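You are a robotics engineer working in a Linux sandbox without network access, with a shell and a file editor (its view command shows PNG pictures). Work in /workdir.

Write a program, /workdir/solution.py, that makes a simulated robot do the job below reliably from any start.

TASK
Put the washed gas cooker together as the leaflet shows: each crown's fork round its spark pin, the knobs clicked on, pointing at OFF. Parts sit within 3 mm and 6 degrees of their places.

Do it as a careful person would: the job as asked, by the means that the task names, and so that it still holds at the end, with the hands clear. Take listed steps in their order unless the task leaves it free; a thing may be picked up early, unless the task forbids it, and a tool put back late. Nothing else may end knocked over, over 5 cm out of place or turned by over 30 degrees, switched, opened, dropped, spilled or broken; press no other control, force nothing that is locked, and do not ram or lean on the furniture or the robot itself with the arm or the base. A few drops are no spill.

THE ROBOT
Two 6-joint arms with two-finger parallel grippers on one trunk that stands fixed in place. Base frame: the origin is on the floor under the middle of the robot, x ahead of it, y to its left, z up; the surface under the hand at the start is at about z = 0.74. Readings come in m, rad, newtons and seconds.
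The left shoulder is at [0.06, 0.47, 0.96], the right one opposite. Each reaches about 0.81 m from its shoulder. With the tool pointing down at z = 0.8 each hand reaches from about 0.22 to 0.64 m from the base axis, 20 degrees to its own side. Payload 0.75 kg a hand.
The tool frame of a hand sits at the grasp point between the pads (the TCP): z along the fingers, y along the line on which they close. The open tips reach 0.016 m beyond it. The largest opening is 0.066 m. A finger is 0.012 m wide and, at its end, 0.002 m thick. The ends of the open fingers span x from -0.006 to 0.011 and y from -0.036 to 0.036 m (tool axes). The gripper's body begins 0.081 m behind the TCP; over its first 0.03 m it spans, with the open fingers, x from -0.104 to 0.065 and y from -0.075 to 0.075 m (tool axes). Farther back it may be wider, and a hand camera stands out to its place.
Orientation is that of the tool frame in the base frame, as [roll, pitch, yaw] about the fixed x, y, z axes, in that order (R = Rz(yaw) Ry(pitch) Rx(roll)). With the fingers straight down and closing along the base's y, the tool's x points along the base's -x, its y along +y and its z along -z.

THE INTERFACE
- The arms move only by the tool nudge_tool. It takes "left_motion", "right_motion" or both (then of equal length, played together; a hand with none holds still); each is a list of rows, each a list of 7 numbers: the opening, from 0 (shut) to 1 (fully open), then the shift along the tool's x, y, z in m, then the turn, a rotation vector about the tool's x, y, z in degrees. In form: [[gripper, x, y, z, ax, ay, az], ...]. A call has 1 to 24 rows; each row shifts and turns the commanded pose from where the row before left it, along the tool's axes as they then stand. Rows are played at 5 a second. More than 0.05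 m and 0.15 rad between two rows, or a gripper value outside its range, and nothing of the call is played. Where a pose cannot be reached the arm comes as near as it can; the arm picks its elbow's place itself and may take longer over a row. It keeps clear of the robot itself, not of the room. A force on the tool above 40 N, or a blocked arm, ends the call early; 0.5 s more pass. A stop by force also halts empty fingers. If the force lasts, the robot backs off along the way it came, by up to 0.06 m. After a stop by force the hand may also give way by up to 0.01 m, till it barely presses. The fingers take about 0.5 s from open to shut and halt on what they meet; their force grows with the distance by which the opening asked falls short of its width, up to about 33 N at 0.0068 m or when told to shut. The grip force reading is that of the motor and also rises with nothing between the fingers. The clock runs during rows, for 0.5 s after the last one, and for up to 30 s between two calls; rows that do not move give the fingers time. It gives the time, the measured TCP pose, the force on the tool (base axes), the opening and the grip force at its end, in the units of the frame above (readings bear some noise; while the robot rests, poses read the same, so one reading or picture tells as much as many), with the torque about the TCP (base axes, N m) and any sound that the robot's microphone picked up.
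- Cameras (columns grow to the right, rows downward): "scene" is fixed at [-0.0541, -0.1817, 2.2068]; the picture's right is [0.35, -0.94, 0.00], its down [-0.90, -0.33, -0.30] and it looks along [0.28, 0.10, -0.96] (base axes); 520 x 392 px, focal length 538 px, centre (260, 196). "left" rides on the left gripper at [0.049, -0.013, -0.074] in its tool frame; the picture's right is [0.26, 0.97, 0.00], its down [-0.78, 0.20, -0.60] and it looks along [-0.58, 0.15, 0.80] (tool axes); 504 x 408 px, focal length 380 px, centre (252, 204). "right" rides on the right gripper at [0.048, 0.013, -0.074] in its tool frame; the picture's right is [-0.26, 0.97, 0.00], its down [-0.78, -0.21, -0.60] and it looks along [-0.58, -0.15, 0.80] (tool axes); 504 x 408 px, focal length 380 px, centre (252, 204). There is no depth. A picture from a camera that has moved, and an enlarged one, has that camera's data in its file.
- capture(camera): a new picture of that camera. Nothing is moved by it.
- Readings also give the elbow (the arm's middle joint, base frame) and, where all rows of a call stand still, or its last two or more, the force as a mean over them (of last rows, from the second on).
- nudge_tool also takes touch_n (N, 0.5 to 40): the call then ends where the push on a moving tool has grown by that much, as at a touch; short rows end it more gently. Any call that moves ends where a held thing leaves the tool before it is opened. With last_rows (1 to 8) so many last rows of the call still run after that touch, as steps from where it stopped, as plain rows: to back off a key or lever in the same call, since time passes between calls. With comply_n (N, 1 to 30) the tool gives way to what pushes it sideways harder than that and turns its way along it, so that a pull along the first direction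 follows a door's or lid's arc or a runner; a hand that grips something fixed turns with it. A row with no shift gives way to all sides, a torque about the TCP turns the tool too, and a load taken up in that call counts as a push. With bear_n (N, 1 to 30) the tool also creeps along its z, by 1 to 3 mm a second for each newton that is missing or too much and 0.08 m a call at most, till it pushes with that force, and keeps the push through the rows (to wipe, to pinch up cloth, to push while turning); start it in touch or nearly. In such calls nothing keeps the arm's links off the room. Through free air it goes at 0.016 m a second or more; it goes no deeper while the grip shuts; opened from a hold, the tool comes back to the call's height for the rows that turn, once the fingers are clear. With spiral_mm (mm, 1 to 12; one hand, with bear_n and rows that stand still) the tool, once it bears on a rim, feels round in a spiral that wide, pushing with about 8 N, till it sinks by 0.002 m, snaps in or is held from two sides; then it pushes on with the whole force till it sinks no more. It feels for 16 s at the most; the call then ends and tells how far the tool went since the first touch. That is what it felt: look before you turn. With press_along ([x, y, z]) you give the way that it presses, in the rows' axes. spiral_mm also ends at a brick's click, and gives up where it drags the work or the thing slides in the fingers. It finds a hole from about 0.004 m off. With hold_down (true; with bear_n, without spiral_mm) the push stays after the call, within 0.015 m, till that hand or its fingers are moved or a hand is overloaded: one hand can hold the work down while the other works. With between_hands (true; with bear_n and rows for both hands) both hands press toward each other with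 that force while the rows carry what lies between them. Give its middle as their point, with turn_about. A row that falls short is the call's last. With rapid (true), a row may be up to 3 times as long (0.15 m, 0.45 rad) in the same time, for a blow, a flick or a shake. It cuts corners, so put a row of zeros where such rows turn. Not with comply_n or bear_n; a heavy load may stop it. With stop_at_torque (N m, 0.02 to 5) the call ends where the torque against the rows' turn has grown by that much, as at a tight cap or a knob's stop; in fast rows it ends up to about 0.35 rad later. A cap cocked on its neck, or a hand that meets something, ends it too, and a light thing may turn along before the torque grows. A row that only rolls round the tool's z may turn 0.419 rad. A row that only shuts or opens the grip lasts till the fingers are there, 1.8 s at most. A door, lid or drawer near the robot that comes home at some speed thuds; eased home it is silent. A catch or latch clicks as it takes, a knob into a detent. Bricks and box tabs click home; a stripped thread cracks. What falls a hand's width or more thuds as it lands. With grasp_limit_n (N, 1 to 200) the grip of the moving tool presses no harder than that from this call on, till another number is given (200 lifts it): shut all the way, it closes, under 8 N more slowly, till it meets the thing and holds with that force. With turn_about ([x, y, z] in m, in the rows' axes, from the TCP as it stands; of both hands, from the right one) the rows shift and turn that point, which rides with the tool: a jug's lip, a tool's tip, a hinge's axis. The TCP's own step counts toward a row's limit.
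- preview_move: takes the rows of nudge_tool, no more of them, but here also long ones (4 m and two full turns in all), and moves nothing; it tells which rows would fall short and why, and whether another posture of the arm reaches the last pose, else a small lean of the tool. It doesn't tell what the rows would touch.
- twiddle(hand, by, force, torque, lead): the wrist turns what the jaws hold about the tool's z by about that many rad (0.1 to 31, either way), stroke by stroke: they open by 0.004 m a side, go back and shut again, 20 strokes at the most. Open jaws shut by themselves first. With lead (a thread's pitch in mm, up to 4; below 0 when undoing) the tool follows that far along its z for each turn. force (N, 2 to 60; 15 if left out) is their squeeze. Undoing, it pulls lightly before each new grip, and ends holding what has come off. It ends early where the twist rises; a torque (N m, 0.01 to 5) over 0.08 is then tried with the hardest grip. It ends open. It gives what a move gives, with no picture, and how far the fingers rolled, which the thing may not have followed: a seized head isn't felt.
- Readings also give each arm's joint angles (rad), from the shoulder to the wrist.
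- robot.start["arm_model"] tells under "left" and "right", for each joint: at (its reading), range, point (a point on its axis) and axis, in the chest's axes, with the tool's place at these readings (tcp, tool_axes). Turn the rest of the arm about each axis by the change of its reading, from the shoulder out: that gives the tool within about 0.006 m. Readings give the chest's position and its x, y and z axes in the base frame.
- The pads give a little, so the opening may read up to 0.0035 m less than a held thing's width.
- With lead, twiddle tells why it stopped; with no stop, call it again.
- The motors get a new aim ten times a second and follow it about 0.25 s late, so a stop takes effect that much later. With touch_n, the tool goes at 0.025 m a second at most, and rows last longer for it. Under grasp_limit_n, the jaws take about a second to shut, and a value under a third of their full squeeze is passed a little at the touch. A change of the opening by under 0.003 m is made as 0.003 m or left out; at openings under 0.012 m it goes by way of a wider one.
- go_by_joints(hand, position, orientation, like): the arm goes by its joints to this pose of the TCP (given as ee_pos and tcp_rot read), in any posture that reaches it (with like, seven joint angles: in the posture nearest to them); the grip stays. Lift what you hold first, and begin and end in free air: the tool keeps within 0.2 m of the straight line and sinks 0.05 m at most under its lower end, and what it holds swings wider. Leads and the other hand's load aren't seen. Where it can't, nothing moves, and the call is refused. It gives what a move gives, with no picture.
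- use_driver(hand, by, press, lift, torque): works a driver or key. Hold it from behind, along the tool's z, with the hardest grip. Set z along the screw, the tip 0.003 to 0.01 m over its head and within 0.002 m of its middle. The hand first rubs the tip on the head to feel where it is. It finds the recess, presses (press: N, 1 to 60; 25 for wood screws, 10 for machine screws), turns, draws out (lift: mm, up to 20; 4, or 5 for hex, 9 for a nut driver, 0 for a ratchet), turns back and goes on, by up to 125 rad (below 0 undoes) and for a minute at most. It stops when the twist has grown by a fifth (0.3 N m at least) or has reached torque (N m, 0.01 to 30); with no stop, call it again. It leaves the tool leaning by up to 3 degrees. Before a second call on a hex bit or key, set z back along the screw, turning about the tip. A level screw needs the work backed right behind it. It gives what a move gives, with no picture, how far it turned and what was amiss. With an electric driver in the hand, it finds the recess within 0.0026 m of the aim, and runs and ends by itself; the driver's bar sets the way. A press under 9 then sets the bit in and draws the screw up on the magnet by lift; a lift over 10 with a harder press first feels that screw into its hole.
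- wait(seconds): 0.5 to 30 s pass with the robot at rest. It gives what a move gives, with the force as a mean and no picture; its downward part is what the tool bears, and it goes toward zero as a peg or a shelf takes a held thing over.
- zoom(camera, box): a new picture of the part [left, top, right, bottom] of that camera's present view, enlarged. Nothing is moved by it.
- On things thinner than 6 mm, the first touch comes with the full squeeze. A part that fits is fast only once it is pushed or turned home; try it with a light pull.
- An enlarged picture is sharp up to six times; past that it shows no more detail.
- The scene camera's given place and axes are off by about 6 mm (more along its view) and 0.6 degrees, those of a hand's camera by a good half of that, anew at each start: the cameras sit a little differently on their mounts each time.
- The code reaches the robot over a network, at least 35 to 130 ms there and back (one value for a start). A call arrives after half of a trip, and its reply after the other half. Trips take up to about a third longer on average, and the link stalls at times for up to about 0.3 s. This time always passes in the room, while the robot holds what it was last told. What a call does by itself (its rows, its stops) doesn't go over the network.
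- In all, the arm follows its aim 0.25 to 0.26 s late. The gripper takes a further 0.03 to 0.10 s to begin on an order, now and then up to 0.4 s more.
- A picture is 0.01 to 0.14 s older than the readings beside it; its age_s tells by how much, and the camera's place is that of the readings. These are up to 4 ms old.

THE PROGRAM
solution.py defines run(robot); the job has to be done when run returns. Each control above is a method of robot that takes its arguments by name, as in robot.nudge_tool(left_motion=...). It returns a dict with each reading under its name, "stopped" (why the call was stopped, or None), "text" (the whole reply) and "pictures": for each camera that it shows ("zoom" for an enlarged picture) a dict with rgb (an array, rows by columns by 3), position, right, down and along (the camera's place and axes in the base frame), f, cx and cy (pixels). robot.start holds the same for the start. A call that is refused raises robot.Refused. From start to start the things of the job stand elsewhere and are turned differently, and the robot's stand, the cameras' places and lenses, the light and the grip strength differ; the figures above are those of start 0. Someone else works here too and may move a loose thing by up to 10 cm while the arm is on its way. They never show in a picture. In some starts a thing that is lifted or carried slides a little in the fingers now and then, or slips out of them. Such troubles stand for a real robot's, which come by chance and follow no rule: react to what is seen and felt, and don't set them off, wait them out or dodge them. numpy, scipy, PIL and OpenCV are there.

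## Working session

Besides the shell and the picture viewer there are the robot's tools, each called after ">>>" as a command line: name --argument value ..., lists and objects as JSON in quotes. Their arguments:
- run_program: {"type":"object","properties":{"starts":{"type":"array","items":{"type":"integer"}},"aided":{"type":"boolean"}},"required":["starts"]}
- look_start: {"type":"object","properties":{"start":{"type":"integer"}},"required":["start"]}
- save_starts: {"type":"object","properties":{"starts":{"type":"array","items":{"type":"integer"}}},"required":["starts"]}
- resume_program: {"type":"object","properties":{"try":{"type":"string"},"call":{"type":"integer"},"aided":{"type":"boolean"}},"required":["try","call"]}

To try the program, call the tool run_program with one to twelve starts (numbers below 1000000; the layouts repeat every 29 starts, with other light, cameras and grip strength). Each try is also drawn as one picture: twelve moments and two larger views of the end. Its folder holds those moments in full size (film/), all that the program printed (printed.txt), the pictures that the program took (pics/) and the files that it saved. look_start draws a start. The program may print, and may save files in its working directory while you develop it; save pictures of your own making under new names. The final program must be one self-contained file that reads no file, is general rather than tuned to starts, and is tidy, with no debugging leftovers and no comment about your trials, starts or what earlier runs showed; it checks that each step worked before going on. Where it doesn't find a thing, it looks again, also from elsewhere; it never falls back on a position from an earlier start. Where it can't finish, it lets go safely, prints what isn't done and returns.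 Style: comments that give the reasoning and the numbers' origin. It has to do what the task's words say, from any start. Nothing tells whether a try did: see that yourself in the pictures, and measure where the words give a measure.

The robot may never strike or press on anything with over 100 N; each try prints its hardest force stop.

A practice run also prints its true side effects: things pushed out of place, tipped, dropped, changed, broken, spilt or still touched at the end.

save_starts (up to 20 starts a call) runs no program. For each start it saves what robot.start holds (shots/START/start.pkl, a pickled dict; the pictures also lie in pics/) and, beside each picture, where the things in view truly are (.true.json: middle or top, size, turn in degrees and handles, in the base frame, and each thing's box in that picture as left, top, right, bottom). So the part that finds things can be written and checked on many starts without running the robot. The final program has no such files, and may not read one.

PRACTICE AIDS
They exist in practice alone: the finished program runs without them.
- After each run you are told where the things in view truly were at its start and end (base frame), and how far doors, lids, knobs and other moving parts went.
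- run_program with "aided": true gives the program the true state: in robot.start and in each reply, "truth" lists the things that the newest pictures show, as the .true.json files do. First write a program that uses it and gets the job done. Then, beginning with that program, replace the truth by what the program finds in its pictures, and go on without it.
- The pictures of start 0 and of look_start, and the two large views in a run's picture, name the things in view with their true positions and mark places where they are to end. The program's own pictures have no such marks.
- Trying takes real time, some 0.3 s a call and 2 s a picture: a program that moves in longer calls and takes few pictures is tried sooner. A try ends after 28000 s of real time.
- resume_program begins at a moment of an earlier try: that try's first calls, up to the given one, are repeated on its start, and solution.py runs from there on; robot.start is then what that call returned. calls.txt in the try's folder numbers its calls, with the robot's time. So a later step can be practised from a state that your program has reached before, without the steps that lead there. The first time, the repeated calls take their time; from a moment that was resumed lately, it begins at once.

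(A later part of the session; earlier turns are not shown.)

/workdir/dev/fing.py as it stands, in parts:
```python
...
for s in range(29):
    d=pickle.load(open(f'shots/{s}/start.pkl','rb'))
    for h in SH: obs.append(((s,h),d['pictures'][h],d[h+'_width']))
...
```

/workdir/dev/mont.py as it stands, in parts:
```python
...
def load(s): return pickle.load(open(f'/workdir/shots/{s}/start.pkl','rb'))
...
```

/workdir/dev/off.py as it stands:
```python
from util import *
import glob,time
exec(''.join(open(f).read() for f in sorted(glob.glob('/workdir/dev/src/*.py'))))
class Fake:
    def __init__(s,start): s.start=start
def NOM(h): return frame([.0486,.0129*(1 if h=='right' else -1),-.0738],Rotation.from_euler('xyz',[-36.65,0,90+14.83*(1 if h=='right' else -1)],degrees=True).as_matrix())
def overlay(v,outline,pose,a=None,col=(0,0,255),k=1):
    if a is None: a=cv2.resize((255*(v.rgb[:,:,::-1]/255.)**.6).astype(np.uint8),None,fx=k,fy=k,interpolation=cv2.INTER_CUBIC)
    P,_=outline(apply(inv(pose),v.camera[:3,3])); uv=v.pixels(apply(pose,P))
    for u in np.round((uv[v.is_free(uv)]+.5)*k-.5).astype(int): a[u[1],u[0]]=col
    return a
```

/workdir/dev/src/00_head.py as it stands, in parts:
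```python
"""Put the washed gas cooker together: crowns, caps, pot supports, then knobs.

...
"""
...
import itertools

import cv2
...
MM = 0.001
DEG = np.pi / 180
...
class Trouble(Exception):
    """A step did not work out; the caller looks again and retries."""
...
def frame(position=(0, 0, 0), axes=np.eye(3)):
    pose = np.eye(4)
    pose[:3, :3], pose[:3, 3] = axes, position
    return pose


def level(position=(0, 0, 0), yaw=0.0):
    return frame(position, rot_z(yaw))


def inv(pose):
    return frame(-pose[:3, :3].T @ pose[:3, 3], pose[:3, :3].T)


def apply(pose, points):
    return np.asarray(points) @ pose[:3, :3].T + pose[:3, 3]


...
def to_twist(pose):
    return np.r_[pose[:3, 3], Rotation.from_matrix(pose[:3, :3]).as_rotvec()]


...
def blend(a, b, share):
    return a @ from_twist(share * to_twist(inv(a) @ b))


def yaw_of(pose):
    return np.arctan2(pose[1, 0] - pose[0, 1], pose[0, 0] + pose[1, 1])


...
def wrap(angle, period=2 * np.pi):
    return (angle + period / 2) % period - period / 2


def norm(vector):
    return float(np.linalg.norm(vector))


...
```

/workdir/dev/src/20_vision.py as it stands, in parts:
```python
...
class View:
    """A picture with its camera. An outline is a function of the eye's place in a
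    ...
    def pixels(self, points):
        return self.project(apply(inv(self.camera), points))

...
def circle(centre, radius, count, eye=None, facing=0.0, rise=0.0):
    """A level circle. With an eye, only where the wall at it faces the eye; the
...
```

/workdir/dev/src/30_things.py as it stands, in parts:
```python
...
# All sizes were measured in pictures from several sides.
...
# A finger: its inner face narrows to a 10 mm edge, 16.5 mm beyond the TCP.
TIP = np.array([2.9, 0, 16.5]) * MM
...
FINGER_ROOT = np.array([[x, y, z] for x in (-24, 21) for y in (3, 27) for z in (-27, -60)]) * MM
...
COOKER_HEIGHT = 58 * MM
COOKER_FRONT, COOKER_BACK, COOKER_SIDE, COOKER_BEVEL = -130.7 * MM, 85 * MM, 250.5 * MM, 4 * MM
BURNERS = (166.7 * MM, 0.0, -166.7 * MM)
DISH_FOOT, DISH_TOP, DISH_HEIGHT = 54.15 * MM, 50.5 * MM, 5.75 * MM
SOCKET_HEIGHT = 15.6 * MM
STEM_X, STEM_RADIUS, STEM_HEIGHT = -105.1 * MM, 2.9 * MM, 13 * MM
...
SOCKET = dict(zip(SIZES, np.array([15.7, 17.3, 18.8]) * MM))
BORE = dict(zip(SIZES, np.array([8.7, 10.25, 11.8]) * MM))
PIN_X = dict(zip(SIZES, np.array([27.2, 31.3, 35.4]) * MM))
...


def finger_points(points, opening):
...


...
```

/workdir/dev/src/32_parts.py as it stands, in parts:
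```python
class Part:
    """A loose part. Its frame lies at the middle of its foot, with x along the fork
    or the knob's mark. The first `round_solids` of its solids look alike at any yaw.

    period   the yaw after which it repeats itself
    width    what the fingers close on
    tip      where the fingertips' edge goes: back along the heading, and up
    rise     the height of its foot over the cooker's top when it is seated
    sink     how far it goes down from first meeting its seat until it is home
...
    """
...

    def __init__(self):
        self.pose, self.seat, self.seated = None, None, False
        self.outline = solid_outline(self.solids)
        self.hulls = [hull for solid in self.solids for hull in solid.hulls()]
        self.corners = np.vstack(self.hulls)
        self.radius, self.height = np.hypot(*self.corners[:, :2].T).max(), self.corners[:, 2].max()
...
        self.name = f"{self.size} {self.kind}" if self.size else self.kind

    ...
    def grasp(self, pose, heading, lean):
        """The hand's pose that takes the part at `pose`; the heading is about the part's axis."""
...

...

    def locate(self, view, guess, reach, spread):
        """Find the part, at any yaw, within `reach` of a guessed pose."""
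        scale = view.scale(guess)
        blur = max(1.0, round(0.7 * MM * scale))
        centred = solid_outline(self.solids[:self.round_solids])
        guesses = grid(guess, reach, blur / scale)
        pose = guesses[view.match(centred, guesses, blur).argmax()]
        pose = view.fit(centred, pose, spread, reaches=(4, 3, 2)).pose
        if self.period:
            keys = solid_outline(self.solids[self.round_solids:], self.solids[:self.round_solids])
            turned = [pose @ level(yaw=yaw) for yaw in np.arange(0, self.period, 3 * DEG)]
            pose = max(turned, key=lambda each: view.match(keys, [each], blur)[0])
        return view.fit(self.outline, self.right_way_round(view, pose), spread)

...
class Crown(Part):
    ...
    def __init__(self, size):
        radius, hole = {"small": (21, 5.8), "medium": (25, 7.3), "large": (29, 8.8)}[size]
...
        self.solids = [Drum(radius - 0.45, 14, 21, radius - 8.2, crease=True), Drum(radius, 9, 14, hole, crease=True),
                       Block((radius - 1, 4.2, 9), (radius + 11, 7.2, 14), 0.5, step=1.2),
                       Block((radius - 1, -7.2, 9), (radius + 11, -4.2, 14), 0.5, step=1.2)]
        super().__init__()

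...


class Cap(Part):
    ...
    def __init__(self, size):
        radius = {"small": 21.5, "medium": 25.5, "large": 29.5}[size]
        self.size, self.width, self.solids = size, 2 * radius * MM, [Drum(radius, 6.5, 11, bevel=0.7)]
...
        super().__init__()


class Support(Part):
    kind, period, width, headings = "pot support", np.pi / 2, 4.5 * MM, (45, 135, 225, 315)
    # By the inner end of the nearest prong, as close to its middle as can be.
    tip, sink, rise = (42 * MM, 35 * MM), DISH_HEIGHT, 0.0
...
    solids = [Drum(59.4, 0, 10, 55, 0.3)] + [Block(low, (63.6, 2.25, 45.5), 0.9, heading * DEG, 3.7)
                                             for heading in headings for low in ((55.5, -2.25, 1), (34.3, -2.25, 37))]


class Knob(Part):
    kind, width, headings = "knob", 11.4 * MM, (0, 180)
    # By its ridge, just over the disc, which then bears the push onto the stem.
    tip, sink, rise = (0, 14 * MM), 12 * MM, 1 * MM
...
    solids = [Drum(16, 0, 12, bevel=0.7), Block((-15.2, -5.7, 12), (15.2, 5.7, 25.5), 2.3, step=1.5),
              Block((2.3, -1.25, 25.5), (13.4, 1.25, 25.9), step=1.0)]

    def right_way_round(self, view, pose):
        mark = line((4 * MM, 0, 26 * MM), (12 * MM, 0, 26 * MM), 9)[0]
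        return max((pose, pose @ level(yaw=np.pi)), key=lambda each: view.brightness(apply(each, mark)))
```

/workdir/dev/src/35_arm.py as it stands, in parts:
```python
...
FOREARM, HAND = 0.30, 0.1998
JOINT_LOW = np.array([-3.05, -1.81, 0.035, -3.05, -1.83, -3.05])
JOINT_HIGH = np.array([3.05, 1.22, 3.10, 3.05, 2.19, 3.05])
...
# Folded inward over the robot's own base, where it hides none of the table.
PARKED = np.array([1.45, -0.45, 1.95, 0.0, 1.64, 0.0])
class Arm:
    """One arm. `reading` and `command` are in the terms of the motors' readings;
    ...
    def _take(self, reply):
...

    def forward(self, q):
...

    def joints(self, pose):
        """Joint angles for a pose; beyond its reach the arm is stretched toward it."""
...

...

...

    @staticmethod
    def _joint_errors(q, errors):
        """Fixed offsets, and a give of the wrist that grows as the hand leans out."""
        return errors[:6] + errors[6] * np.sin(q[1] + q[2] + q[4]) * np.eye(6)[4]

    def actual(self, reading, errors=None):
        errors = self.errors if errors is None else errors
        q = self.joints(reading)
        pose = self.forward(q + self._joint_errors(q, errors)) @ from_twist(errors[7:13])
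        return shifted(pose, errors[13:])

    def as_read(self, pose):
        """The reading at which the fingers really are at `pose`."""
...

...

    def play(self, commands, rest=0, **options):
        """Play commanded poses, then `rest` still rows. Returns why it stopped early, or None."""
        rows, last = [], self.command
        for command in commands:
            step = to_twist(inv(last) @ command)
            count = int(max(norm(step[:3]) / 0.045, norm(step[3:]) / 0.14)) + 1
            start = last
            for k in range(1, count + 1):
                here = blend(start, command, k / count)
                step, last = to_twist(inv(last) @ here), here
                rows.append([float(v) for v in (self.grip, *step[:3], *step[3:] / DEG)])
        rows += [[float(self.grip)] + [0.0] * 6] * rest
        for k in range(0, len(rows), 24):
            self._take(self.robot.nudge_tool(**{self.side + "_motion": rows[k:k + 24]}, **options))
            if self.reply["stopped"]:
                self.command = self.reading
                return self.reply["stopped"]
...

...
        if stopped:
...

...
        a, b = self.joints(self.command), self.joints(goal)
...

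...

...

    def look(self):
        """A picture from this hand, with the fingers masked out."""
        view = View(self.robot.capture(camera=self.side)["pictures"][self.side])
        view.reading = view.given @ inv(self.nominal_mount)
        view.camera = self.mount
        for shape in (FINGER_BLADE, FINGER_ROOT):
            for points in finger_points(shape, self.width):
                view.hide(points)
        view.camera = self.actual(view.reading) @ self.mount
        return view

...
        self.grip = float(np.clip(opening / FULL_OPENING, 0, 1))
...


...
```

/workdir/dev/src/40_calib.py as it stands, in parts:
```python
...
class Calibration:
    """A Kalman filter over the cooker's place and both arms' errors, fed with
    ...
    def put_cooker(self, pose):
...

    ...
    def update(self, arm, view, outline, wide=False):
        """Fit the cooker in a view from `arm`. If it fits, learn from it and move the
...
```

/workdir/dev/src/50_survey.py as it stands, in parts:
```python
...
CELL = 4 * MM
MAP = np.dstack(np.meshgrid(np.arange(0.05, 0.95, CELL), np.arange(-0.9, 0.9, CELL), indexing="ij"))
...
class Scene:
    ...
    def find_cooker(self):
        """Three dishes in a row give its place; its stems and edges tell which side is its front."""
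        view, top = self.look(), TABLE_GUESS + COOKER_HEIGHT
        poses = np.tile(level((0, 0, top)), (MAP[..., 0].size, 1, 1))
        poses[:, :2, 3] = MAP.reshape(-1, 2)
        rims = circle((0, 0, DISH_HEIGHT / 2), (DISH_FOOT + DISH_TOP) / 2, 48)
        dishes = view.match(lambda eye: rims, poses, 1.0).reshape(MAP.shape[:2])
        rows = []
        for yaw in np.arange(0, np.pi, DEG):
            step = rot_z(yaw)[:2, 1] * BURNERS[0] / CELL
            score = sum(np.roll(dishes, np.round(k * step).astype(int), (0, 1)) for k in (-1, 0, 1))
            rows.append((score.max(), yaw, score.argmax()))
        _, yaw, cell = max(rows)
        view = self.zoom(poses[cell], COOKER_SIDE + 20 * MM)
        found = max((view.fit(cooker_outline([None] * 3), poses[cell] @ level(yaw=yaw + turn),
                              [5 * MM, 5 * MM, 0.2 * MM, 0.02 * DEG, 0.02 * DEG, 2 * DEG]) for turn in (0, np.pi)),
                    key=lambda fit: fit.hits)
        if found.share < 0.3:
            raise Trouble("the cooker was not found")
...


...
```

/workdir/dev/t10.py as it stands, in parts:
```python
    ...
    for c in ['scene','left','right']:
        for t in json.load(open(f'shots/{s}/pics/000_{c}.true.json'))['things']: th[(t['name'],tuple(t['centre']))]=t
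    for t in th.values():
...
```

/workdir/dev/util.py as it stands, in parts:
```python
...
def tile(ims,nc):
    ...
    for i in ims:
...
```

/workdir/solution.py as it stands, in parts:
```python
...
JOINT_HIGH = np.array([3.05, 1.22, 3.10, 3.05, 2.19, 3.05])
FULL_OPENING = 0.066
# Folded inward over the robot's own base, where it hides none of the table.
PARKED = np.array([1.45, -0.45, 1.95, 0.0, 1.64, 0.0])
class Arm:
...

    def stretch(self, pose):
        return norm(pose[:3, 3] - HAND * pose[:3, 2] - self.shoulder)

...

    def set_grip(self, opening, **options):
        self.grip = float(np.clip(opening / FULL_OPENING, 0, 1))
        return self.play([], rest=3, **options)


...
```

View /workdir/dev/a.png

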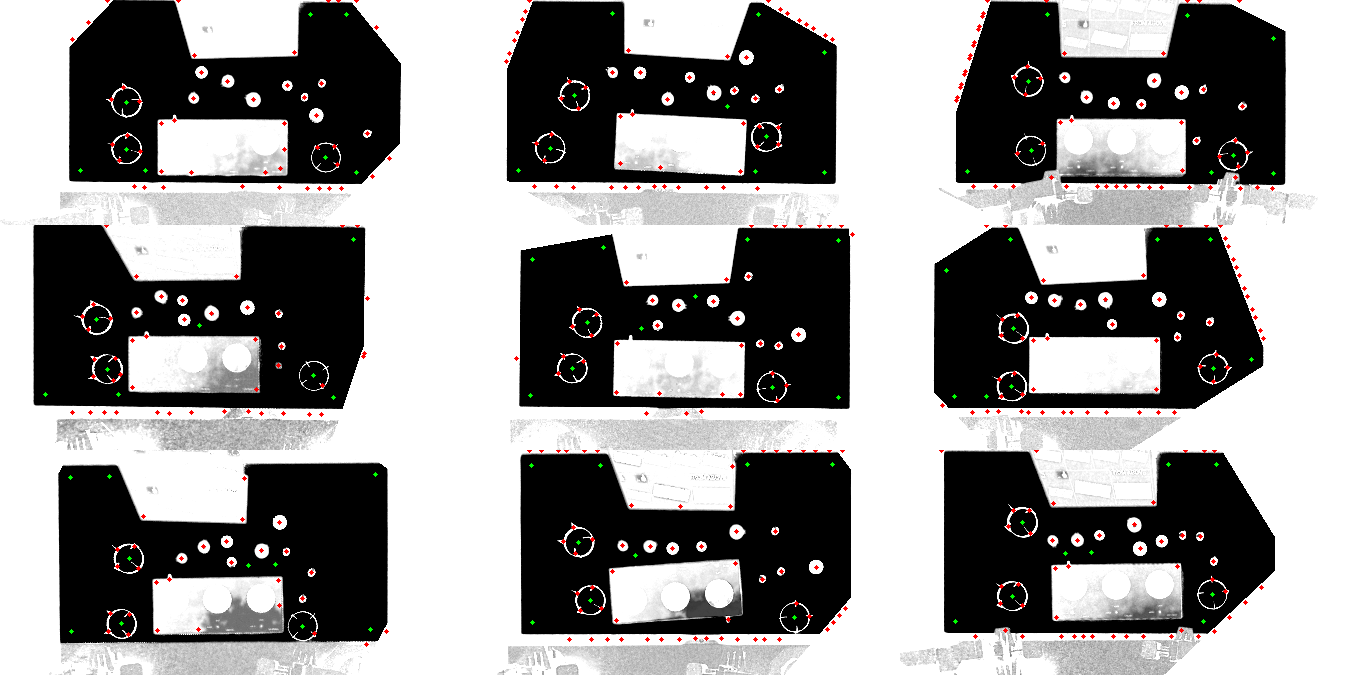

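```bash
cd /workdir; python - <<'E'
p='dev/src/50_survey.py'; s=open(p).read()
s=s.replace("[5 * MM, 5 * MM, 5 * MM, 0.3 * DEG, 0.3 * DEG, 2 * DEG]) for turn","[5 * MM, 5 * MM, 0.2 * MM, 0.02 * DEG, 0.02 * DEG, 2 * DEG]) for turn")
s=s.replace("        return found.pose\n","        return level(found.pose[:3, 3], yaw_of(found.pose))\n")
open(p,'w').write(s)

p='dev/src/35_arm.py'; s=open(p).read()
a=s.index('    def play('); b=s.index('    def look(self)')
s=s[:a]+'''    def play(self, commands, rest=0, **options):
        """Play commanded poses, then `rest` still rows. Returns why it stopped early, or None."""
        rows, last = [], self.command
        for command in commands:
            step = to_twist(inv(last) @ command)
            count = int(max(norm(step[:3]) / 0.045, norm(step[3:]) / 0.14)) + 1
            start = last
            for k in range(1, count + 1):
                here = blend(start, command, k / count)
                step, last = to_twist(inv(last) @ here), here
                rows.append([float(v) for v in (self.grip, *step[:3], *step[3:] / DEG)])
        rows += [[float(self.grip)] + [0.0] * 6] * rest
        for k in range(0, len(rows), 24):
            self._take(self.robot.nudge_tool(**{self.side + "_motion": rows[k:k + 24]}, **options))
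            if self.reply["stopped"]:
                self.command = self.reading
                return self.reply["stopped"]
        # Friction accounts for 2 cm at most; beyond that the arm has fallen short.
        short = norm(last[:3, 3] - self.reading[:3, 3]) > 35 * MM
        self.command = self.reading if short else last
        return "it fell short" if short else None

    def move(self, commands, rest=0):
        stopped = self.play(commands, rest)
        if stopped:
            raise Trouble(f"the {self.side} arm stopped: {stopped}")

    def path(self, goal, step):
        """Commands that lead to a reading by turning all joints evenly."""
        a, b = self.joints(self.command), self.joints(goal)
        coarse = [self.forward(a + (b - a) * share) for share in np.linspace(0, 1, 11)]
        moves = [to_twist(inv(p) @ q) for p, q in zip(coarse, coarse[1:])]
        count = int(10 * max(max(norm(m[:3]) / step, norm(m[3:]) / 0.13) for m in moves)) + 1
        return [self.forward(a + (b - a) * k / count) for k in range(count + 1)]

    def steer(self, goal, point=TIP):
        """Move the command by what the hand still lacks to its `goal`, turning about `point`.

        The command thus keeps its lead over the hand, which friction demands."""
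        pose, aim = self.pose, self.actual(self.command)
        axes = goal[:3, :3] @ pose[:3, :3].T @ aim[:3, :3]
        place = apply(aim, point) + apply(goal, point) - apply(pose, point)
        target = self.as_read(frame(place - axes @ point, axes))
        count = int(norm(target[:3, 3] - self.command[:3, 3]) / (12 * MM)) + 1
        self.move([blend(self.command, target, (k + 1) / count) for k in range(count)])

    def turn_joints(self, turns):
        self.move([self.forward(self.joints(self.command) + np.r_[turns, 0, 0, 0])])

    def lacking(self, goal, point):
        """The turns of waist, shoulder and elbow that take `point` (in the hand) to the
        place `goal`, and how far it goes for each radian of them."""
        q, here = self.joints(self.reading), apply(self.pose, point)
        slopes = np.array([apply(self.actual(self.forward(q + 1e-4 * axis)), point) - here
                           for axis in np.eye(6)[:3]]).T / 1e-4
        return np.linalg.solve(slopes, goal - here), slopes

    def settle(self, goal, point=TIP, above=0.0, tolerance=0.8 * MM):
        """Bring `point` to where the shoulder alone would lower it by `above` onto `goal`.

        The wrist's joints stick and then jump by over a millimetre, and the shoulder's
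        friction is 2 cm wide. Waist and elbow follow to 0.4 mm, so they do the aiming."""
        for _ in range(16):
            turns, slopes = self.lacking(goal, point)
            turns[1] += above / slopes[2, 1]
            outward = slopes[:, 2] - slopes[:, 1] * slopes[2, 2] / slopes[2, 1]
            misses = abs(turns) * (norm(slopes[:, 0]), abs(slopes[2, 1]), norm(outward))
            due = misses > (tolerance, 1.5 * MM, tolerance)
            if not due.any():
                break
            self.turn_joints(turns * due * (0.9, 0.8, 0.9))

'''+s[b:]
s=s.replace('''        return self.play([], rest=3, **options)''','''        self.play([], rest=3)''').replace("def set_grip(self, opening, **options):","def set_grip(self, opening):")
open(p,'w').write(s)
E
cat > dev/src/55_room.py <<'E'
# ---------------------------------------------------------------- room to move

def hand_points(opening):
    """Points over the hand's underside: the fingers, closer together near their tips,
    then the camera and the body by their stated sizes."""
    depth = np.array([0, 4, 8, 13, 19, 27, 36, 46.5])[:, None] / 46.5
    blade = np.vstack([np.array(tip) + depth * (np.array(root) - tip) for tip, root in (
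        ((-2, 0, 16.5), (-18.6, 4.5, -30)), ((7.8, 0, 16.5), (17.2, 4.5, -30)), ((2.9, 0, 16.5), (0, 4.5, -30)),
        ((-2, 2.1, 16.5), (-18.6, 22.2, -30)), ((7.8, 2.1, 16.5), (17.2, 22.2, -30)))]) * MM
    body = [(x, y, z) for x in (-104, -60, -20, 25) for y in (-75, -38, 0, 38, 75) for z in (-81, -111)]
    camera = [(x, y, z) for x, z in ((45, -70), (65, -78), (65, -111)) for y in (-30, -10, 10, 30)]
    return np.vstack([*finger_points(np.vstack([blade, FINGER_ROOT]), opening), np.array(body + camera) * MM])


class Room:
    """How high things stand over each spot. The hand comes from above, so that is all it needs."""

    def __init__(self, calibration, parts):
        self.calibration, self.parts = calibration, parts
        self.relief = np.zeros(MAP.shape[:2])
        self.bare = np.zeros(MAP.shape[:2])

    @property
    def cooker(self):
        return self.calibration.cooker

    @property
    def table(self):
        return self.cooker[2, 3] - COOKER_HEIGHT

    def on_cooker(self, places, margin=0.0):
        local = (places[..., :2] - self.cooker[:2, 3]) @ self.cooker[:2, :2]
        return ((local[..., 0] > COOKER_FRONT - margin) & (local[..., 0] < COOKER_BACK + margin)
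                & (abs(local[..., 1]) < COOKER_SIDE + margin))

    def floor(self, places, margin=0.0):
        return self.table + COOKER_HEIGHT * self.on_cooker(places, margin)

    @staticmethod
    def read(image, places):
        cells = np.round((places[..., :2] - MAP[0, 0]) / CELL).astype(int)
        return image[tuple(np.moveaxis(np.clip(cells, 0, np.array(image.shape) - 1), -1, 0))]

    def posts(self, without=None):
        """The cooker's fittings and the parts as upright cylinders: x, y, radius, top."""
        fittings = np.array([each for y in BURNERS for each in (
            (0, y, DISH_FOOT, DISH_HEIGHT), (0, y, SOCKET["large"], SOCKET_HEIGHT),
            (PIN_X["medium"], y, 7 * MM, PIN_HEIGHT), (STEM_X, y, STEM_RADIUS, STEM_HEIGHT))] + [INLET])
        fittings[:, [0, 1, 3]] = apply(self.cooker, fittings[:, [0, 1, 3]])
        return np.vstack([fittings] + [part.posts() for part in self.parts
                                       if part is not without and part.pose is not None])

    def headroom(self, points, margin, without=None):
        """By how much the lowest of the points (last axis but one) clears what stands within `margin` of it."""
        height = np.maximum(self.floor(points, margin), self.table + self.read(self.relief, points))
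        low, high = points[..., :2].reshape(-1, 2).min(0), points[..., :2].reshape(-1, 2).max(0)
        for x, y, radius, top in self.posts(without):
            if np.all(low - radius - margin < (x, y)) and np.all((x, y) < high + radius + margin):
                near = np.hypot(points[..., 0] - x, points[..., 1] - y) < radius + margin
                height = np.maximum(height, top * near)
        return (points[..., 2] - height).min(-1)

    def spots(self, part):
        """Flat, free places to set a part down at: on the bare table or on the cooker's top."""
        places = MAP[::5, ::5].reshape(-1, 2)
        free = (self.on_cooker(places, -part.foot - 10 * MM)
                | ~self.on_cooker(places, part.radius + 25 * MM) & (self.read(self.bare, places) > part.radius + 20 * MM))
        for x, y, radius, _ in self.posts(part):
            free &= np.hypot(*(places - (x, y)).T) > radius + part.radius + 8 * MM
        return np.c_[places, self.floor(places)][free]


# ---------------------------------------------------------------- choosing grasps

HEADINGS = np.arange(72) * 5 * DEG
LEANS = np.arange(11) * 5 * DEG
Move = collections.namedtuple("Move", "cost arm heading lean target")


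def spun(table, yaw):
    """A table over headings in the room, read by headings about a part that has this yaw."""
    return np.roll(table, -int(round(yaw / HEADINGS[1])), 0)


class Planner:
    """Chooses arm, heading and lean for one part. The part is carried level, so the
    lean is the same at both ends, and the heading turns with the part."""

    def __init__(self, room, arms, part):
        self.room, self.arms, self.part = room, arms, part
        self.grasps = np.array([[part.grasp(frame(), heading, lean) for lean in LEANS] for heading in HEADINGS])
        self.points = self._placed(hand_points(part.opening))
        self.own = np.where(part.allows(HEADINGS, self._placed(hand_points(part.width))), 0.0, np.inf)
        # At the seat a leaning hand pushes askew and sees the part's place less well.
        self.seating = [self.costs(arm, part.seat[:3, 3], True) + (LEANS / part.easy_lean) ** 4 for arm in arms]

    def _placed(self, points):
        return points @ self.grasps[..., :3, :3].swapaxes(-1, -2) + self.grasps[..., None, :3, 3]

    def costs(self, arm, place, seated=False):
        """How awkward each heading and lean is for taking or leaving the part at a place."""
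        costs = np.full(self.grasps.shape[:2], np.inf)
        poses = level(place) @ self.grasps
        wrists = poses[..., :3, 3] - HAND * poses[..., :3, 2] - arm.shoulder
        near = np.linalg.norm(wrists, axis=-1) < STRETCH + 20 * MM
        if near.any():
            # On its seat the part stands over the burner's own fittings, and so do the fingertips.
            points = self.points[near] + place
            points = points[:, self.points[0, 0, :, 2] > 30 * MM] if seated else points
            headroom = self.room.headroom(points, 5 * MM, self.part)
            roomy = self.room.headroom(points, 15 * MM, self.part)
            for (h, l), close, wide in zip(np.argwhere(near), headroom, roomy):
                if close > -1 * MM:
                    costs[h, l] = arm.strain(poses[h, l]) + (LEANS[l] / (30 * DEG)) ** 2 + 0.7 * (wide < -1 * MM)
        return costs

    def _best(self, arm, here, yaw, there, target, yaws):
        """The cheapest grasp from one table to another, over the yaws at which it may end."""
        taken = spun(here, yaw) + self.own
        totals = np.array([taken + spun(there, each) for each in yaws])
        k, h, l = np.unravel_index(totals.argmin(), totals.shape)
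        return Move(totals[k, h, l], arm, HEADINGS[h], LEANS[l], level(target, yaws[k]))

    def _seat(self, tables, yaw):
        seat = self.part.seat
        yaws = yaw_of(seat) + np.arange(0, 2 * np.pi - 1e-6, self.part.period or HEADINGS[1])
        return min((self._best(arm, here, yaw, there, seat[:3, 3], yaws)
                    for arm, here, there in zip(self.arms, tables, self.seating)), key=lambda move: move.cost)

    def plan(self):
        """The next move, and whether it ends on the seat or only at a spot on the way."""
        place, yaw = self.part.pose[:3, 3], yaw_of(self.part.pose)
        tables = [self.costs(arm, place) for arm in self.arms]
        direct = self._seat(tables, yaw)
        # Setting the part down and taking it anew is worth as much as a lean of 45 degrees.
        best, extra = direct, 2.25
        if direct.cost > min((spun(table, yaw) + self.own).min() for table in tables) + extra:
            for spot in self._spots(tables):
                there = [self.costs(arm, spot) for arm in self.arms]
                for turn in HEADINGS[::2] if self.part.period else [0.0]:
                    yaws = [turn] if self.part.period else HEADINGS
                    first = min((self._best(arm, a, yaw, b, spot, yaws) for arm, a, b in zip(self.arms, tables, there)),
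                                key=lambda move: move.cost)
                    cost = first.cost + extra + self._seat(there, turn).cost + norm(spot - self.part.seat[:3, 3])
                    best = first._replace(cost=cost) if cost < best.cost else best
        if not np.isfinite(best.cost):
            raise Trouble("no grasp reaches it")
        return best, best is direct

    def _spots(self, tables):
        """A few spots, well apart, that lie handy for the arm that takes the part and for one that seats it."""
        spots = self.room.spots(self.part)

        def distance(costs):
            return np.min([np.linalg.norm(spots[:, :2] - arm.shoulder[:2], axis=1) + 0.03 * min(table.min(), 100)
                           for arm, table in zip(self.arms, costs)], 0)
        far = np.maximum(np.maximum(distance(tables) - 0.03 * min(table.min() for table in tables),
                                    distance(self.seating) - 0.03 * min(table.min() for table in self.seating)), 0.5)
        far = far + 0.1 * np.linalg.norm(spots - self.part.seat[:3, 3], axis=1)
        chosen = []
        for spot in spots[np.argsort(far)]:
            if len(chosen) < 6 and all(norm(spot - other) > 70 * MM for other in chosen):
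                chosen.append(spot)
        return chosen


E
python - <<'E'
p='/workdir/dev/src/00_head.py'; s=open(p).read()
s=s.replace("import itertools\n","import collections\nimport itertools\n"); open(p,'w').write(s)
p='/workdir/dev/src/30_things.py'; s=open(p).read()
s=s.replace('''np.array([27.2, 31.3, 35.4]) * MM))
''','''np.array([27.2, 31.3, 35.4]) * MM))
PIN_HEIGHT = 29 * MM
# The gas inlet sticks out at the back: x, y, radius and top of a cylinder round it.
INLET = (95 * MM, 190 * MM, 15 * MM, -15 * MM)
'''); open(p,'w').write(s)
p='/workdir/dev/src/32_parts.py'; s=open(p).read()
s=s.replace('''    size, period, round_solids, headings = None, 2 * np.pi, 1, None
''','''    size, period, round_solids, headings, easy_lean = None, 2 * np.pi, 1, None, 30 * DEG
''').replace('''    sink     how far it goes down from first meeting its seat until it is home
''','''    sink     how far it goes down from first meeting its seat until it is home
    foot     the radius that it stands on
''').replace('''        self.name = f"{self.size}''','''        self.opening = min(FULL_OPENING, self.width + 18 * MM)
        self.name = f"{self.size}''').replace('''    def locate(''','''    def allows(self, headings, points):
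        """Which headings and leans suit the part, given the hand's points for each."""
        allowed = np.isin(np.round(headings / DEG), self.headings) if self.headings else headings >= 0
        return np.broadcast_to(allowed[:, None], points.shape[:2])

    def locate(''').replace('''        self.size, self.width = size, 2 * radius * MM
''','''        self.size, self.width, self.foot = size, 2 * radius * MM, BORE[size]
''').replace('''step=1.2)]
        super().__init__()
''','''step=1.2)]
        super().__init__()

    def allows(self, headings, points):
        """The fingers must stay off the fork, which reaches 7.2 mm aside and 14 mm up."""
        x, y, z = np.moveaxis(points, -1, 0)
        return ~((x > 0) & (x < self.radius + 2 * MM) & (abs(y) < 8.5 * MM) & (z < 15 * MM)).any(-1)
''').replace('''bevel=0.7)]
        super().__init__()''','''bevel=0.7)]
        self.foot = (radius - 9.5) * MM
        super().__init__()''').replace('''(42 * MM, 35 * MM), DISH_HEIGHT, 0.0
''','''(42 * MM, 35 * MM), DISH_HEIGHT, 0.0
    foot, easy_lean = 60 * MM, 25 * DEG
''').replace('''(0, 14 * MM), 12 * MM, 1 * MM
''','''(0, 14 * MM), 12 * MM, 1 * MM
    foot, easy_lean = 16 * MM, 15 * DEG
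''')
open(p,'w').write(s)
p='/workdir/dev/src/35_arm.py'; s=open(p).read()
a=s.index('    def stretch('); b=s.index('    @staticmethod\n    def _joint_errors')
s=s[:a]+'''    def strain(self, pose):
        """0 for a pose that is easy to hold, more near the arm's limits, infinite beyond them.

        The margins leave room for corrections and keep the wrist from lying straight, where it flips."""
        stretch = norm(pose[:3, 3] - HAND * pose[:3, 2] - self.shoulder)
        q = self.joints(pose) - self.errors[:6]
        if stretch > STRETCH or np.any(q < JOINT_LOW + 0.15) or np.any(q > JOINT_HIGH - 0.1) or q[4] < 0.3 or abs(q[3]) > 1.7:
            return np.inf
        return max(0, (stretch - 0.56) / 0.03) ** 2 + (q[3] / 1.2) ** 2 + 0.2 * (q[5] / 2) ** 2

'''+s[b:]
s=s.replace("FULL_OPENING = 0.066\n","# Straight, the arm spans 0.606 m from shoulder to wrist.\nSTRETCH = 0.598\n")
open(p,'w').write(s)
p='/workdir/dev/src/30_things.py'; s=open(p).read()
s=s.replace("# A finger: its inner","FULL_OPENING = 66 * MM\n# A finger: its inner"); open(p,'w').write(s)
E
cat > dev/t18.py <<'E'
from off import *
import json
rng=np.random.default_rng(int(sys.argv[1])); rnd=int(sys.argv[1])>0
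def mk(n):
    w=n.split(); return {'crown':lambda:Crown(w[0]),'cap':lambda:Cap(w[0]),'knob':Knob,'support':Support}[w[-1]]()
for s in range(int(sys.argv[2]),int(sys.argv[3])):
    th={}
    for c in ['scene','left','right']:
        for t in json.load(open(f'shots/{s}/pics/000_{c}.true.json'))['things']: th[(t['name'],tuple(t['centre']))]=t
    rob=Fake(pickle.load(open(f'shots/{s}/start.pkl','rb'))); arms=[Arm(rob,x) for x in('left','right')]; cal=Calibration(arms); parts=[]
    for t in th.values():
        if 'cooker' in t['name']: cal.put_cooker(level(t['centre'][:2]+[.798],(t['yaw']+90)*DEG)@level([.015,0,0]))
        elif 'leaf' not in t['name']:
            p=mk(t['name']); yaw=(t['yaw']+90)*DEG; p.pose=level(t['centre'][:2]+[.74],yaw)@level([-.0055*(p.kind=='crown'),0,0],rng.uniform(0,7)*rnd); parts.append(p)
    room=Room(cal,parts); room.bare[:]=1; room.bare[MAP[...,0]<.25]=0; room.bare[MAP[...,0]>.66]=0; o=f'{s} n{len(parts)}:'; t0=time.time()
    for kind in('crown','cap','pot support','knob'):
        ps=[p for p in parts if p.kind==kind]; ys=sorted(BURNERS,key=lambda y:apply(cal.cooker,[0,y,0])[1]); ps.sort(key=lambda p:p.pose[1,3])
        for k,p in enumerate(ps):
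            y=BURNERS[['large','small','medium'].index(p.size)] if p.size else ys[k]
            p.seat=cal.cooker@level([STEM_X*(kind=='knob'),y,p.rise]); o+=' '+kind[-2:]
            for it in range(4):
                try: m,fin=Planner(room,arms,p).plan()
                except Trouble: o+='-FAIL'; p.pose=p.seat; break
                o+=f"{m.arm.side[0].upper()}{m.lean/DEG:.0f}"+('' if fin else 'ct'[m.target[2,3]<.76])+(f'({m.cost:.0f})' if m.cost>6 and fin else ''); p.pose=m.target
                if fin: break
    print(o,f'{time.time()-t0:.0f}s',flush=True)
E
python dev/t18.py 0 0 15 > dev/o1.txt 2>&1 & python dev/t18.py 0 15 29 > dev/o2.txt 2>&1; wait; cat dev/o1.txt dev/o2.txt
```

```text
Traceback (most recent call last):
  File "/workdir/dev/t18.py", line 24, in <module>
    o+=f"{m.arm.side[0].upper()}{m.lean/DEG:.0f}"+('' if fin else 'ct'[m.target[2,3]<.76])+(f'({m.cost:.0f})' if m.cost>6 and fin else ''); p.pose=m.target
                                                                  ~~~~^^^^^^^^^^^^^^^^^^^
TypeError: string indices must be integers, not 'numpy.bool'
Traceback (most recent call last):
  File "/workdir/dev/t18.py", line 24, in <module>
    o+=f"{m.arm.side[0].upper()}{m.lean/DEG:.0f}"+('' if fin else 'ct'[m.target[2,3]<.76])+(f'({m.cost:.0f})' if m.cost>6 and fin else ''); p.pose=m.target
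                                                                  ~~~~^^^^^^^^^^^^^^^^^^^
TypeError: string indices must be integers, not 'numpy.bool'
```

```bash
cd /workdir; sed -i "s/'ct'\[m.target\[2,3\]<.76\]/'ct'[int(m.target[2,3]<.76)]/" dev/t18.py; export OMP_NUM_THREADS=1 OPENBLAS_NUM_THREADS=1; python dev/t18.py 0 0 15 > dev/o1.txt 2>&1 & python dev/t18.py 0 15 29 > dev/o2.txt 2>&1; wait; cat dev/o1.txt dev/o2.txt
```

```text
0 n12: wnR10cR15cL0 wn-FAIL wnL10 apR35 apR5 apL40(7) rtR0 rtL0 rtL0 obR0 obR0 obR0cL0 5s
1 n12: wnR10cL20 wnL25tL40(8) wnL15 apR35 apR40cR0 apL40(8) rtR0 rtL0 rtL0 obR0 obR0 ob-FAIL 5s
2 n12: wnR25cL0 wnL5cR15 wnL15 apR40(8) apR15 apL20cR0 rtR0 rtL0 rtL0 obR0 obR0 obR0cL0 5s
3 n12: wnL30 wnL15cR10 wnL0 apR30cL0 apL20 apL20 rtR0 rtL0 rtL0 obR0 obR0cL10 obR5cL0 5s
4 n12: wnR0cL20 wn-FAIL wnL35cL10 apR0cL20 apR25 apL15 rtR0 rtL0 rtL0 obR0 obR0 ob-FAIL 4s
5 n12: wnL40cL0 wnL15 wnL20 apR30cL0 apL20 apL15 rtR0 rtL0 rtL0 obR0 obR5cL10 obR0cL0 5s
6 n11: wnR5cL0 wnL15cR0 wnL0 apR20cL0 apR15 apR35 rtR0 rtL0 rtL0 obR0 obR0 5s
7 n12: wnR10 wnL15 wnL0 apR0 apR15 ap-FAIL rtR0 rtL0 rtL0 obR0 obR5tR10 obR15cL0 3s
8 n12: wn-FAIL wnL10cR20 wnL0 apR15 apR45(12) apL25 rtR0 rtL5 rtL0 obR0 obR0 obR10cL0 4s
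9 n12: wnR15cL0 wnL5 wnL5 apR0cL0 apL5 apL0 rtR0 rtL0 rtL0 obR0 obR0cL5 obR35cL0 5s
10 n12: wnR10cL0 wnL40cR0 wnL15cR10 apR10 apR45cL0 apR25 rtR0 rtL5 rtL0 obR0 obR0 obR0cL0 6s
11 n12: wnR15 wn-FAIL wnL25cR0 apR15 apR15 apR40cR0 rtR0 rtL15 rtL0 obR0 obR0 obR0 3s
12 n12: wnR25 wnR10 wnL10 apR20 apR0 apL15cR0 rtR0 rtL0 rtL0 obR0 obR0 obR10 4s
13 n12: wn-FAIL wn-FAIL wnL5 apR45cL0 apR10 ap-FAIL rtR0 rtL0 rtL0 obR0 obR0tL0 ob-FAIL 3s
14 n12: wnR30cL0 wnL0cR0 wnL0 apR5cL0 apR5 apL25 rtR0 rtL0 rtL0 obR0 ob-FAIL obR5cL0 5s
15 n12: wnR5cL0 wn-FAIL wnL25cR0 apR0cL0 apR20 apL15cR0 rtR0 rtL5 rtL0 obR0 obR0 obR0cL0 6s
16 n12: wnR10cL0 wnL25cR0 wnL0 apL25 apL40cL0 apL25 rtR0 rtL0 rtL0 obR0 obR0 ob-FAIL 4s
17 n12: wnR10cL0 wnL20cR0 wnL0 apR0cL0 apL20 apL0 rtR0 rtL0 rtL0 obR0 obR0 obR20cL0 5s
18 n12: wnR0cL10 wnL20cR0 wnL0 apR35 apR20 apR20 rtR0 rtL0 rtL0 obR0 obR0 obR5cL0 5s
19 n12: wnR20 wn-FAIL wnL10cR0 apR20 apR0 apR30 rtR0 rtL10 rtL0 obR0 obR0 obR10 4s
20 n12: wnR15cL0 wnL20cR0 wnL40cR0 apR0cL0 ap-FAIL apR20 rtR0 rtL0 rtL0 obR0 obR0 obR0cL15 6s
21 n12: wnR30cL0 wnL15cR0 wnL15 apR0cL0 apR10 apR35 rtR0 rtL5 rtL0 obR0 obR0 ob-FAIL 5s
22 n12: wnR20cL0 wnL20cR0 wnL15 apR5cL0 ap-FAIL apR25 rtR0 rtL5 rtL0 obR0 obR0 obR0cL0 6s
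23 n12: wnR35cL0 wnL35cR0 wnL0 apR20 apR20cL0 apL15 rtR0 rtL5 rtL0 obR0 obR5cL0 obR0cL0 6s
24 n12: wnR5cL0 wn-FAIL wnL25 apR25 apR15 apL5cR0 rtR0 rtL5 rtL0 obR0 obR0 obR0cL0 5s
25 n12: wnR20cL0 wnL10cR0 wnL0 apR0cL0 apL40cR0 apL35 rtR0 rtL0 rtL0 obR0 obR0 obR0cL0 6s
26 n12: wnR30cL0 wn-FAIL wnL20 apR10cL0 apR40tR5 apL35 rtR0 rtL0 rtL0 obR0 obR10tL0 obR5cL0 6s
27 n12: wnR20cL0 wnL0cR0 wnL10 apR10cL0 apL20 apL25 rtR0 rtL0 rtL0 obR0 obR0 obR0cL0 6s
28 n12: wn-FAIL wnL35cR0 wnL25 apR45(11) apR25 ap-FAIL rtR0 rtL5 rtL0 obR0 obR0 obR0tL0 4s
```

```bash
cd /workdir; python - <<'E'
s=open('dev/t18.py').read()
s=s.replace("except Trouble: o+='-FAIL'; p.pose=p.seat; break","""except Trouble:
                    o+='-FAIL'; pl=Planner(room,arms,p); a=min(arms,key=lambda a:norm(a.shoulder-p.pose[:3,3])); d=p.pose[:3,3]-a.shoulder
                    T=pl.costs(a,p.pose[:3,3]); R=np.array([[a.strain(level(p.pose[:3,3])@g) for g in row] for row in pl.grasps]); yw=yaw_of(p.pose)
                    F.append(f"{s} {p.name} it{it} at {p.pose[:2,3].round(2)} d={norm(d[:2]):.3f} off={wrap(yw-np.arctan2(d[1],d[0]),np.pi)/DEG:.0f} reach={np.isfinite(R).sum()} minlean={5*np.isfinite(R).any(0).argmax()} +own={np.isfinite(spun(R,yw)+pl.own).sum()} +room={np.isfinite(T).sum()} both={np.isfinite(spun(T,yw)+pl.own).sum()} back={apply(inv(cal.cooker),p.pose[:3,3])[:2].round(2)}")
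                    p.pose=p.seat; break""")
s=s.replace("for s in range(int","F=[]\nfor s in range(int").replace("    print(o,","    if len(sys.argv)>4: print(o,")+"print('\\n'.join(F))\n"
open('dev/t18.py','w').write(s)
E
export OMP_NUM_THREADS=1 OPENBLAS_NUM_THREADS=1; python dev/t18.py 0 0 15 > dev/o1.txt 2>&1 & python dev/t18.py 0 15 29 > dev/o2.txt 2>&1; wait; cat dev/o1.txt dev/o2.txt
```

```text
0 medium crown it0 at [ 0.61 -0.01] d=0.718 off=82 reach=0 minlean=0 +own=0 +room=0 both=0 back=[ 0.24 -0.01]
1 knob it0 at [ 0.58 -0.24] d=0.573 off=43 reach=429 minlean=0 +own=13 +room=421 both=13 back=[ 0.21 -0.21]
4 medium crown it0 at [ 0.62 -0.01] d=0.722 off=44 reach=0 minlean=0 +own=0 +room=0 both=0 back=[0.23 0.01]
4 knob it0 at [ 0.74 -0.29] d=0.701 off=28 reach=19 minlean=40 +own=0 +room=19 both=0 back=[ 0.35 -0.27]
7 medium cap it0 at [0.56 0.01] d=0.677 off=34 reach=51 minlean=30 +own=51 +room=0 both=0 back=[-0.21 -0.01]
8 large crown it0 at [ 0.64 -0.04] d=0.722 off=7 reach=0 minlean=0 +own=0 +room=0 both=0 back=[ 0.25 -0.07]
11 medium crown it0 at [0.63 0.01] d=0.731 off=7 reach=0 minlean=0 +own=0 +room=0 both=0 back=[0.25 0.09]
13 large crown it0 at [ 0.66 -0.07] d=0.719 off=67 reach=0 minlean=0 +own=0 +room=0 both=0 back=[ 0.2  -0.13]
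13 medium crown it0 at [0.69 0.12] d=0.716 off=-90 reach=4 minlean=45 +own=0 +room=3 both=0 back=[0.22 0.06]
13 small cap it0 at [0.61 0.04] d=0.697 off=27 reach=18 minlean=40 +own=18 +room=0 both=0 back=[ 0.15 -0.02]
13 knob it0 at [ 0.63 -0.19] d=0.633 off=-69 reach=146 minlean=15 +own=0 +room=109 both=0 back=[ 0.17 -0.25]
14 knob it0 at [ 0.32 -0.26] d=0.339 off=-43 reach=586 minlean=0 +own=20 +room=194 both=0 back=[-0.01 -0.29]
15 medium crown it0 at [0.65 0.05] d=0.726 off=70 reach=0 minlean=0 +own=0 +room=0 both=0 back=[0.26 0.1 ]
16 knob it0 at [ 0.64 -0.18] d=0.651 off=54 reach=106 minlean=20 +own=0 +room=106 both=0 back=[ 0.24 -0.24]
19 small crown it0 at [0.65 0.04] d=0.728 off=-81 reach=0 minlean=0 +own=0 +room=0 both=0 back=[0.27 0.1 ]
20 small cap it0 at [ 0.64 -0.06] d=0.715 off=30 reach=0 minlean=0 +own=0 +room=0 both=0 back=[ 0.27 -0.03]
21 knob it0 at [ 0.63 -0.23] d=0.617 off=-88 reach=192 minlean=10 +own=0 +room=192 both=0 back=[ 0.23 -0.19]
22 medium cap it0 at [ 0.65 -0.06] d=0.716 off=-19 reach=0 minlean=0 +own=0 +room=0 both=0 back=[ 0.27 -0.01]
24 medium crown it0 at [0.63 0.03] d=0.718 off=33 reach=0 minlean=0 +own=0 +room=0 both=0 back=[0.25 0.08]
26 medium crown it0 at [0.68 0.1 ] d=0.723 off=55 reach=0 minlean=0 +own=0 +room=0 both=0 back=[ 0.25 -0.03]
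28 large crown it0 at [ 0.68 -0.09] d=0.730 off=38 reach=0 minlean=0 +own=0 +room=0 both=0 back=[ 0.24 -0.09]
28 medium cap it0 at [0.58 0.  ] d=0.703 off=42 reach=12 minlean=40 +own=12 +room=0 both=0 back=[ 0.15 -0.  ]
```

```bash
cd /workdir; cat > dev/t19.py <<'E'
from off import *
st=pickle.load(open('shots/0/start.pkl','rb')); print(st['arm_model']['left']['range'])
S=pickle.load(open('runs/011_start7/data.pkl','rb')); ims=[]
log,shots=pickle.load(open('runs/006_start3/log.pkl','rb'))
def draw(v,H,k=1.5):
    a=cv2.resize((255*(v.rgb[:,:,::-1]/255.)**.5).astype(np.uint8),None,fx=k,fy=k,interpolation=cv2.INTER_CUBIC)
    for P,c in((hand_points(.01)[-12:],(0,0,255)),(hand_points(.01)[-52:-12],(0,255,0)),(np.array([[.049,.013,-.074],[.049,-.013,-.074]]),(255,0,255))):
        for u in v.pixels(apply(H,P))*k: cv2.circle(a,(int(u[0]),int(u[1])),2,c,-1)
    return a
import glob
# full pictures taken just before each zoom
fs=sorted(glob.glob('runs/011_start7/pics/*.json')); zs=[i for i,f in enumerate(fs) if 'zoom' in f]
sh=[s for s in S if s['kind']=='show']
for s,i in list(zip(sh,zs)):
    if 'crown' in s['tag']['name'] or 'support' in s['tag']['name']: continue
    j=json.load(open(fs[i-1])); rgb=cv2.imread(fs[i-1][:-4]+'png')[:,:,::-1]
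    p=dict(s['pic']); p.update(rgb=rgb,f=j['f'] if 'f' in j else 380,cx=252,cy=204); v=View(p); v.camera=s['camera']; ims.append(draw(v,s['hand'],1.3))
print(j)
cv2.imwrite('dev/a.png',tile(ims,3))
E
python dev/t19.py
```

```text
[[-3.05433, 3.05433], [-1.81514, 1.22173], [0.0, 0.0], [0.03491, 3.10669], [-3.05433, 3.05433], [-1.8326, 2.19911], [-3.05433, 3.05433]]
{'position': [0.3678, 0.1262, 1.0221], 'right': [0.9681, 0.0468, -0.2464], 'down': [0.2481, -0.0354, 0.9681], 'along': [0.0365, -0.9983, -0.0459], 'f': 379.9, 'cx': 252.0, 'cy': 204.0, 'age_s': 0.099}
```

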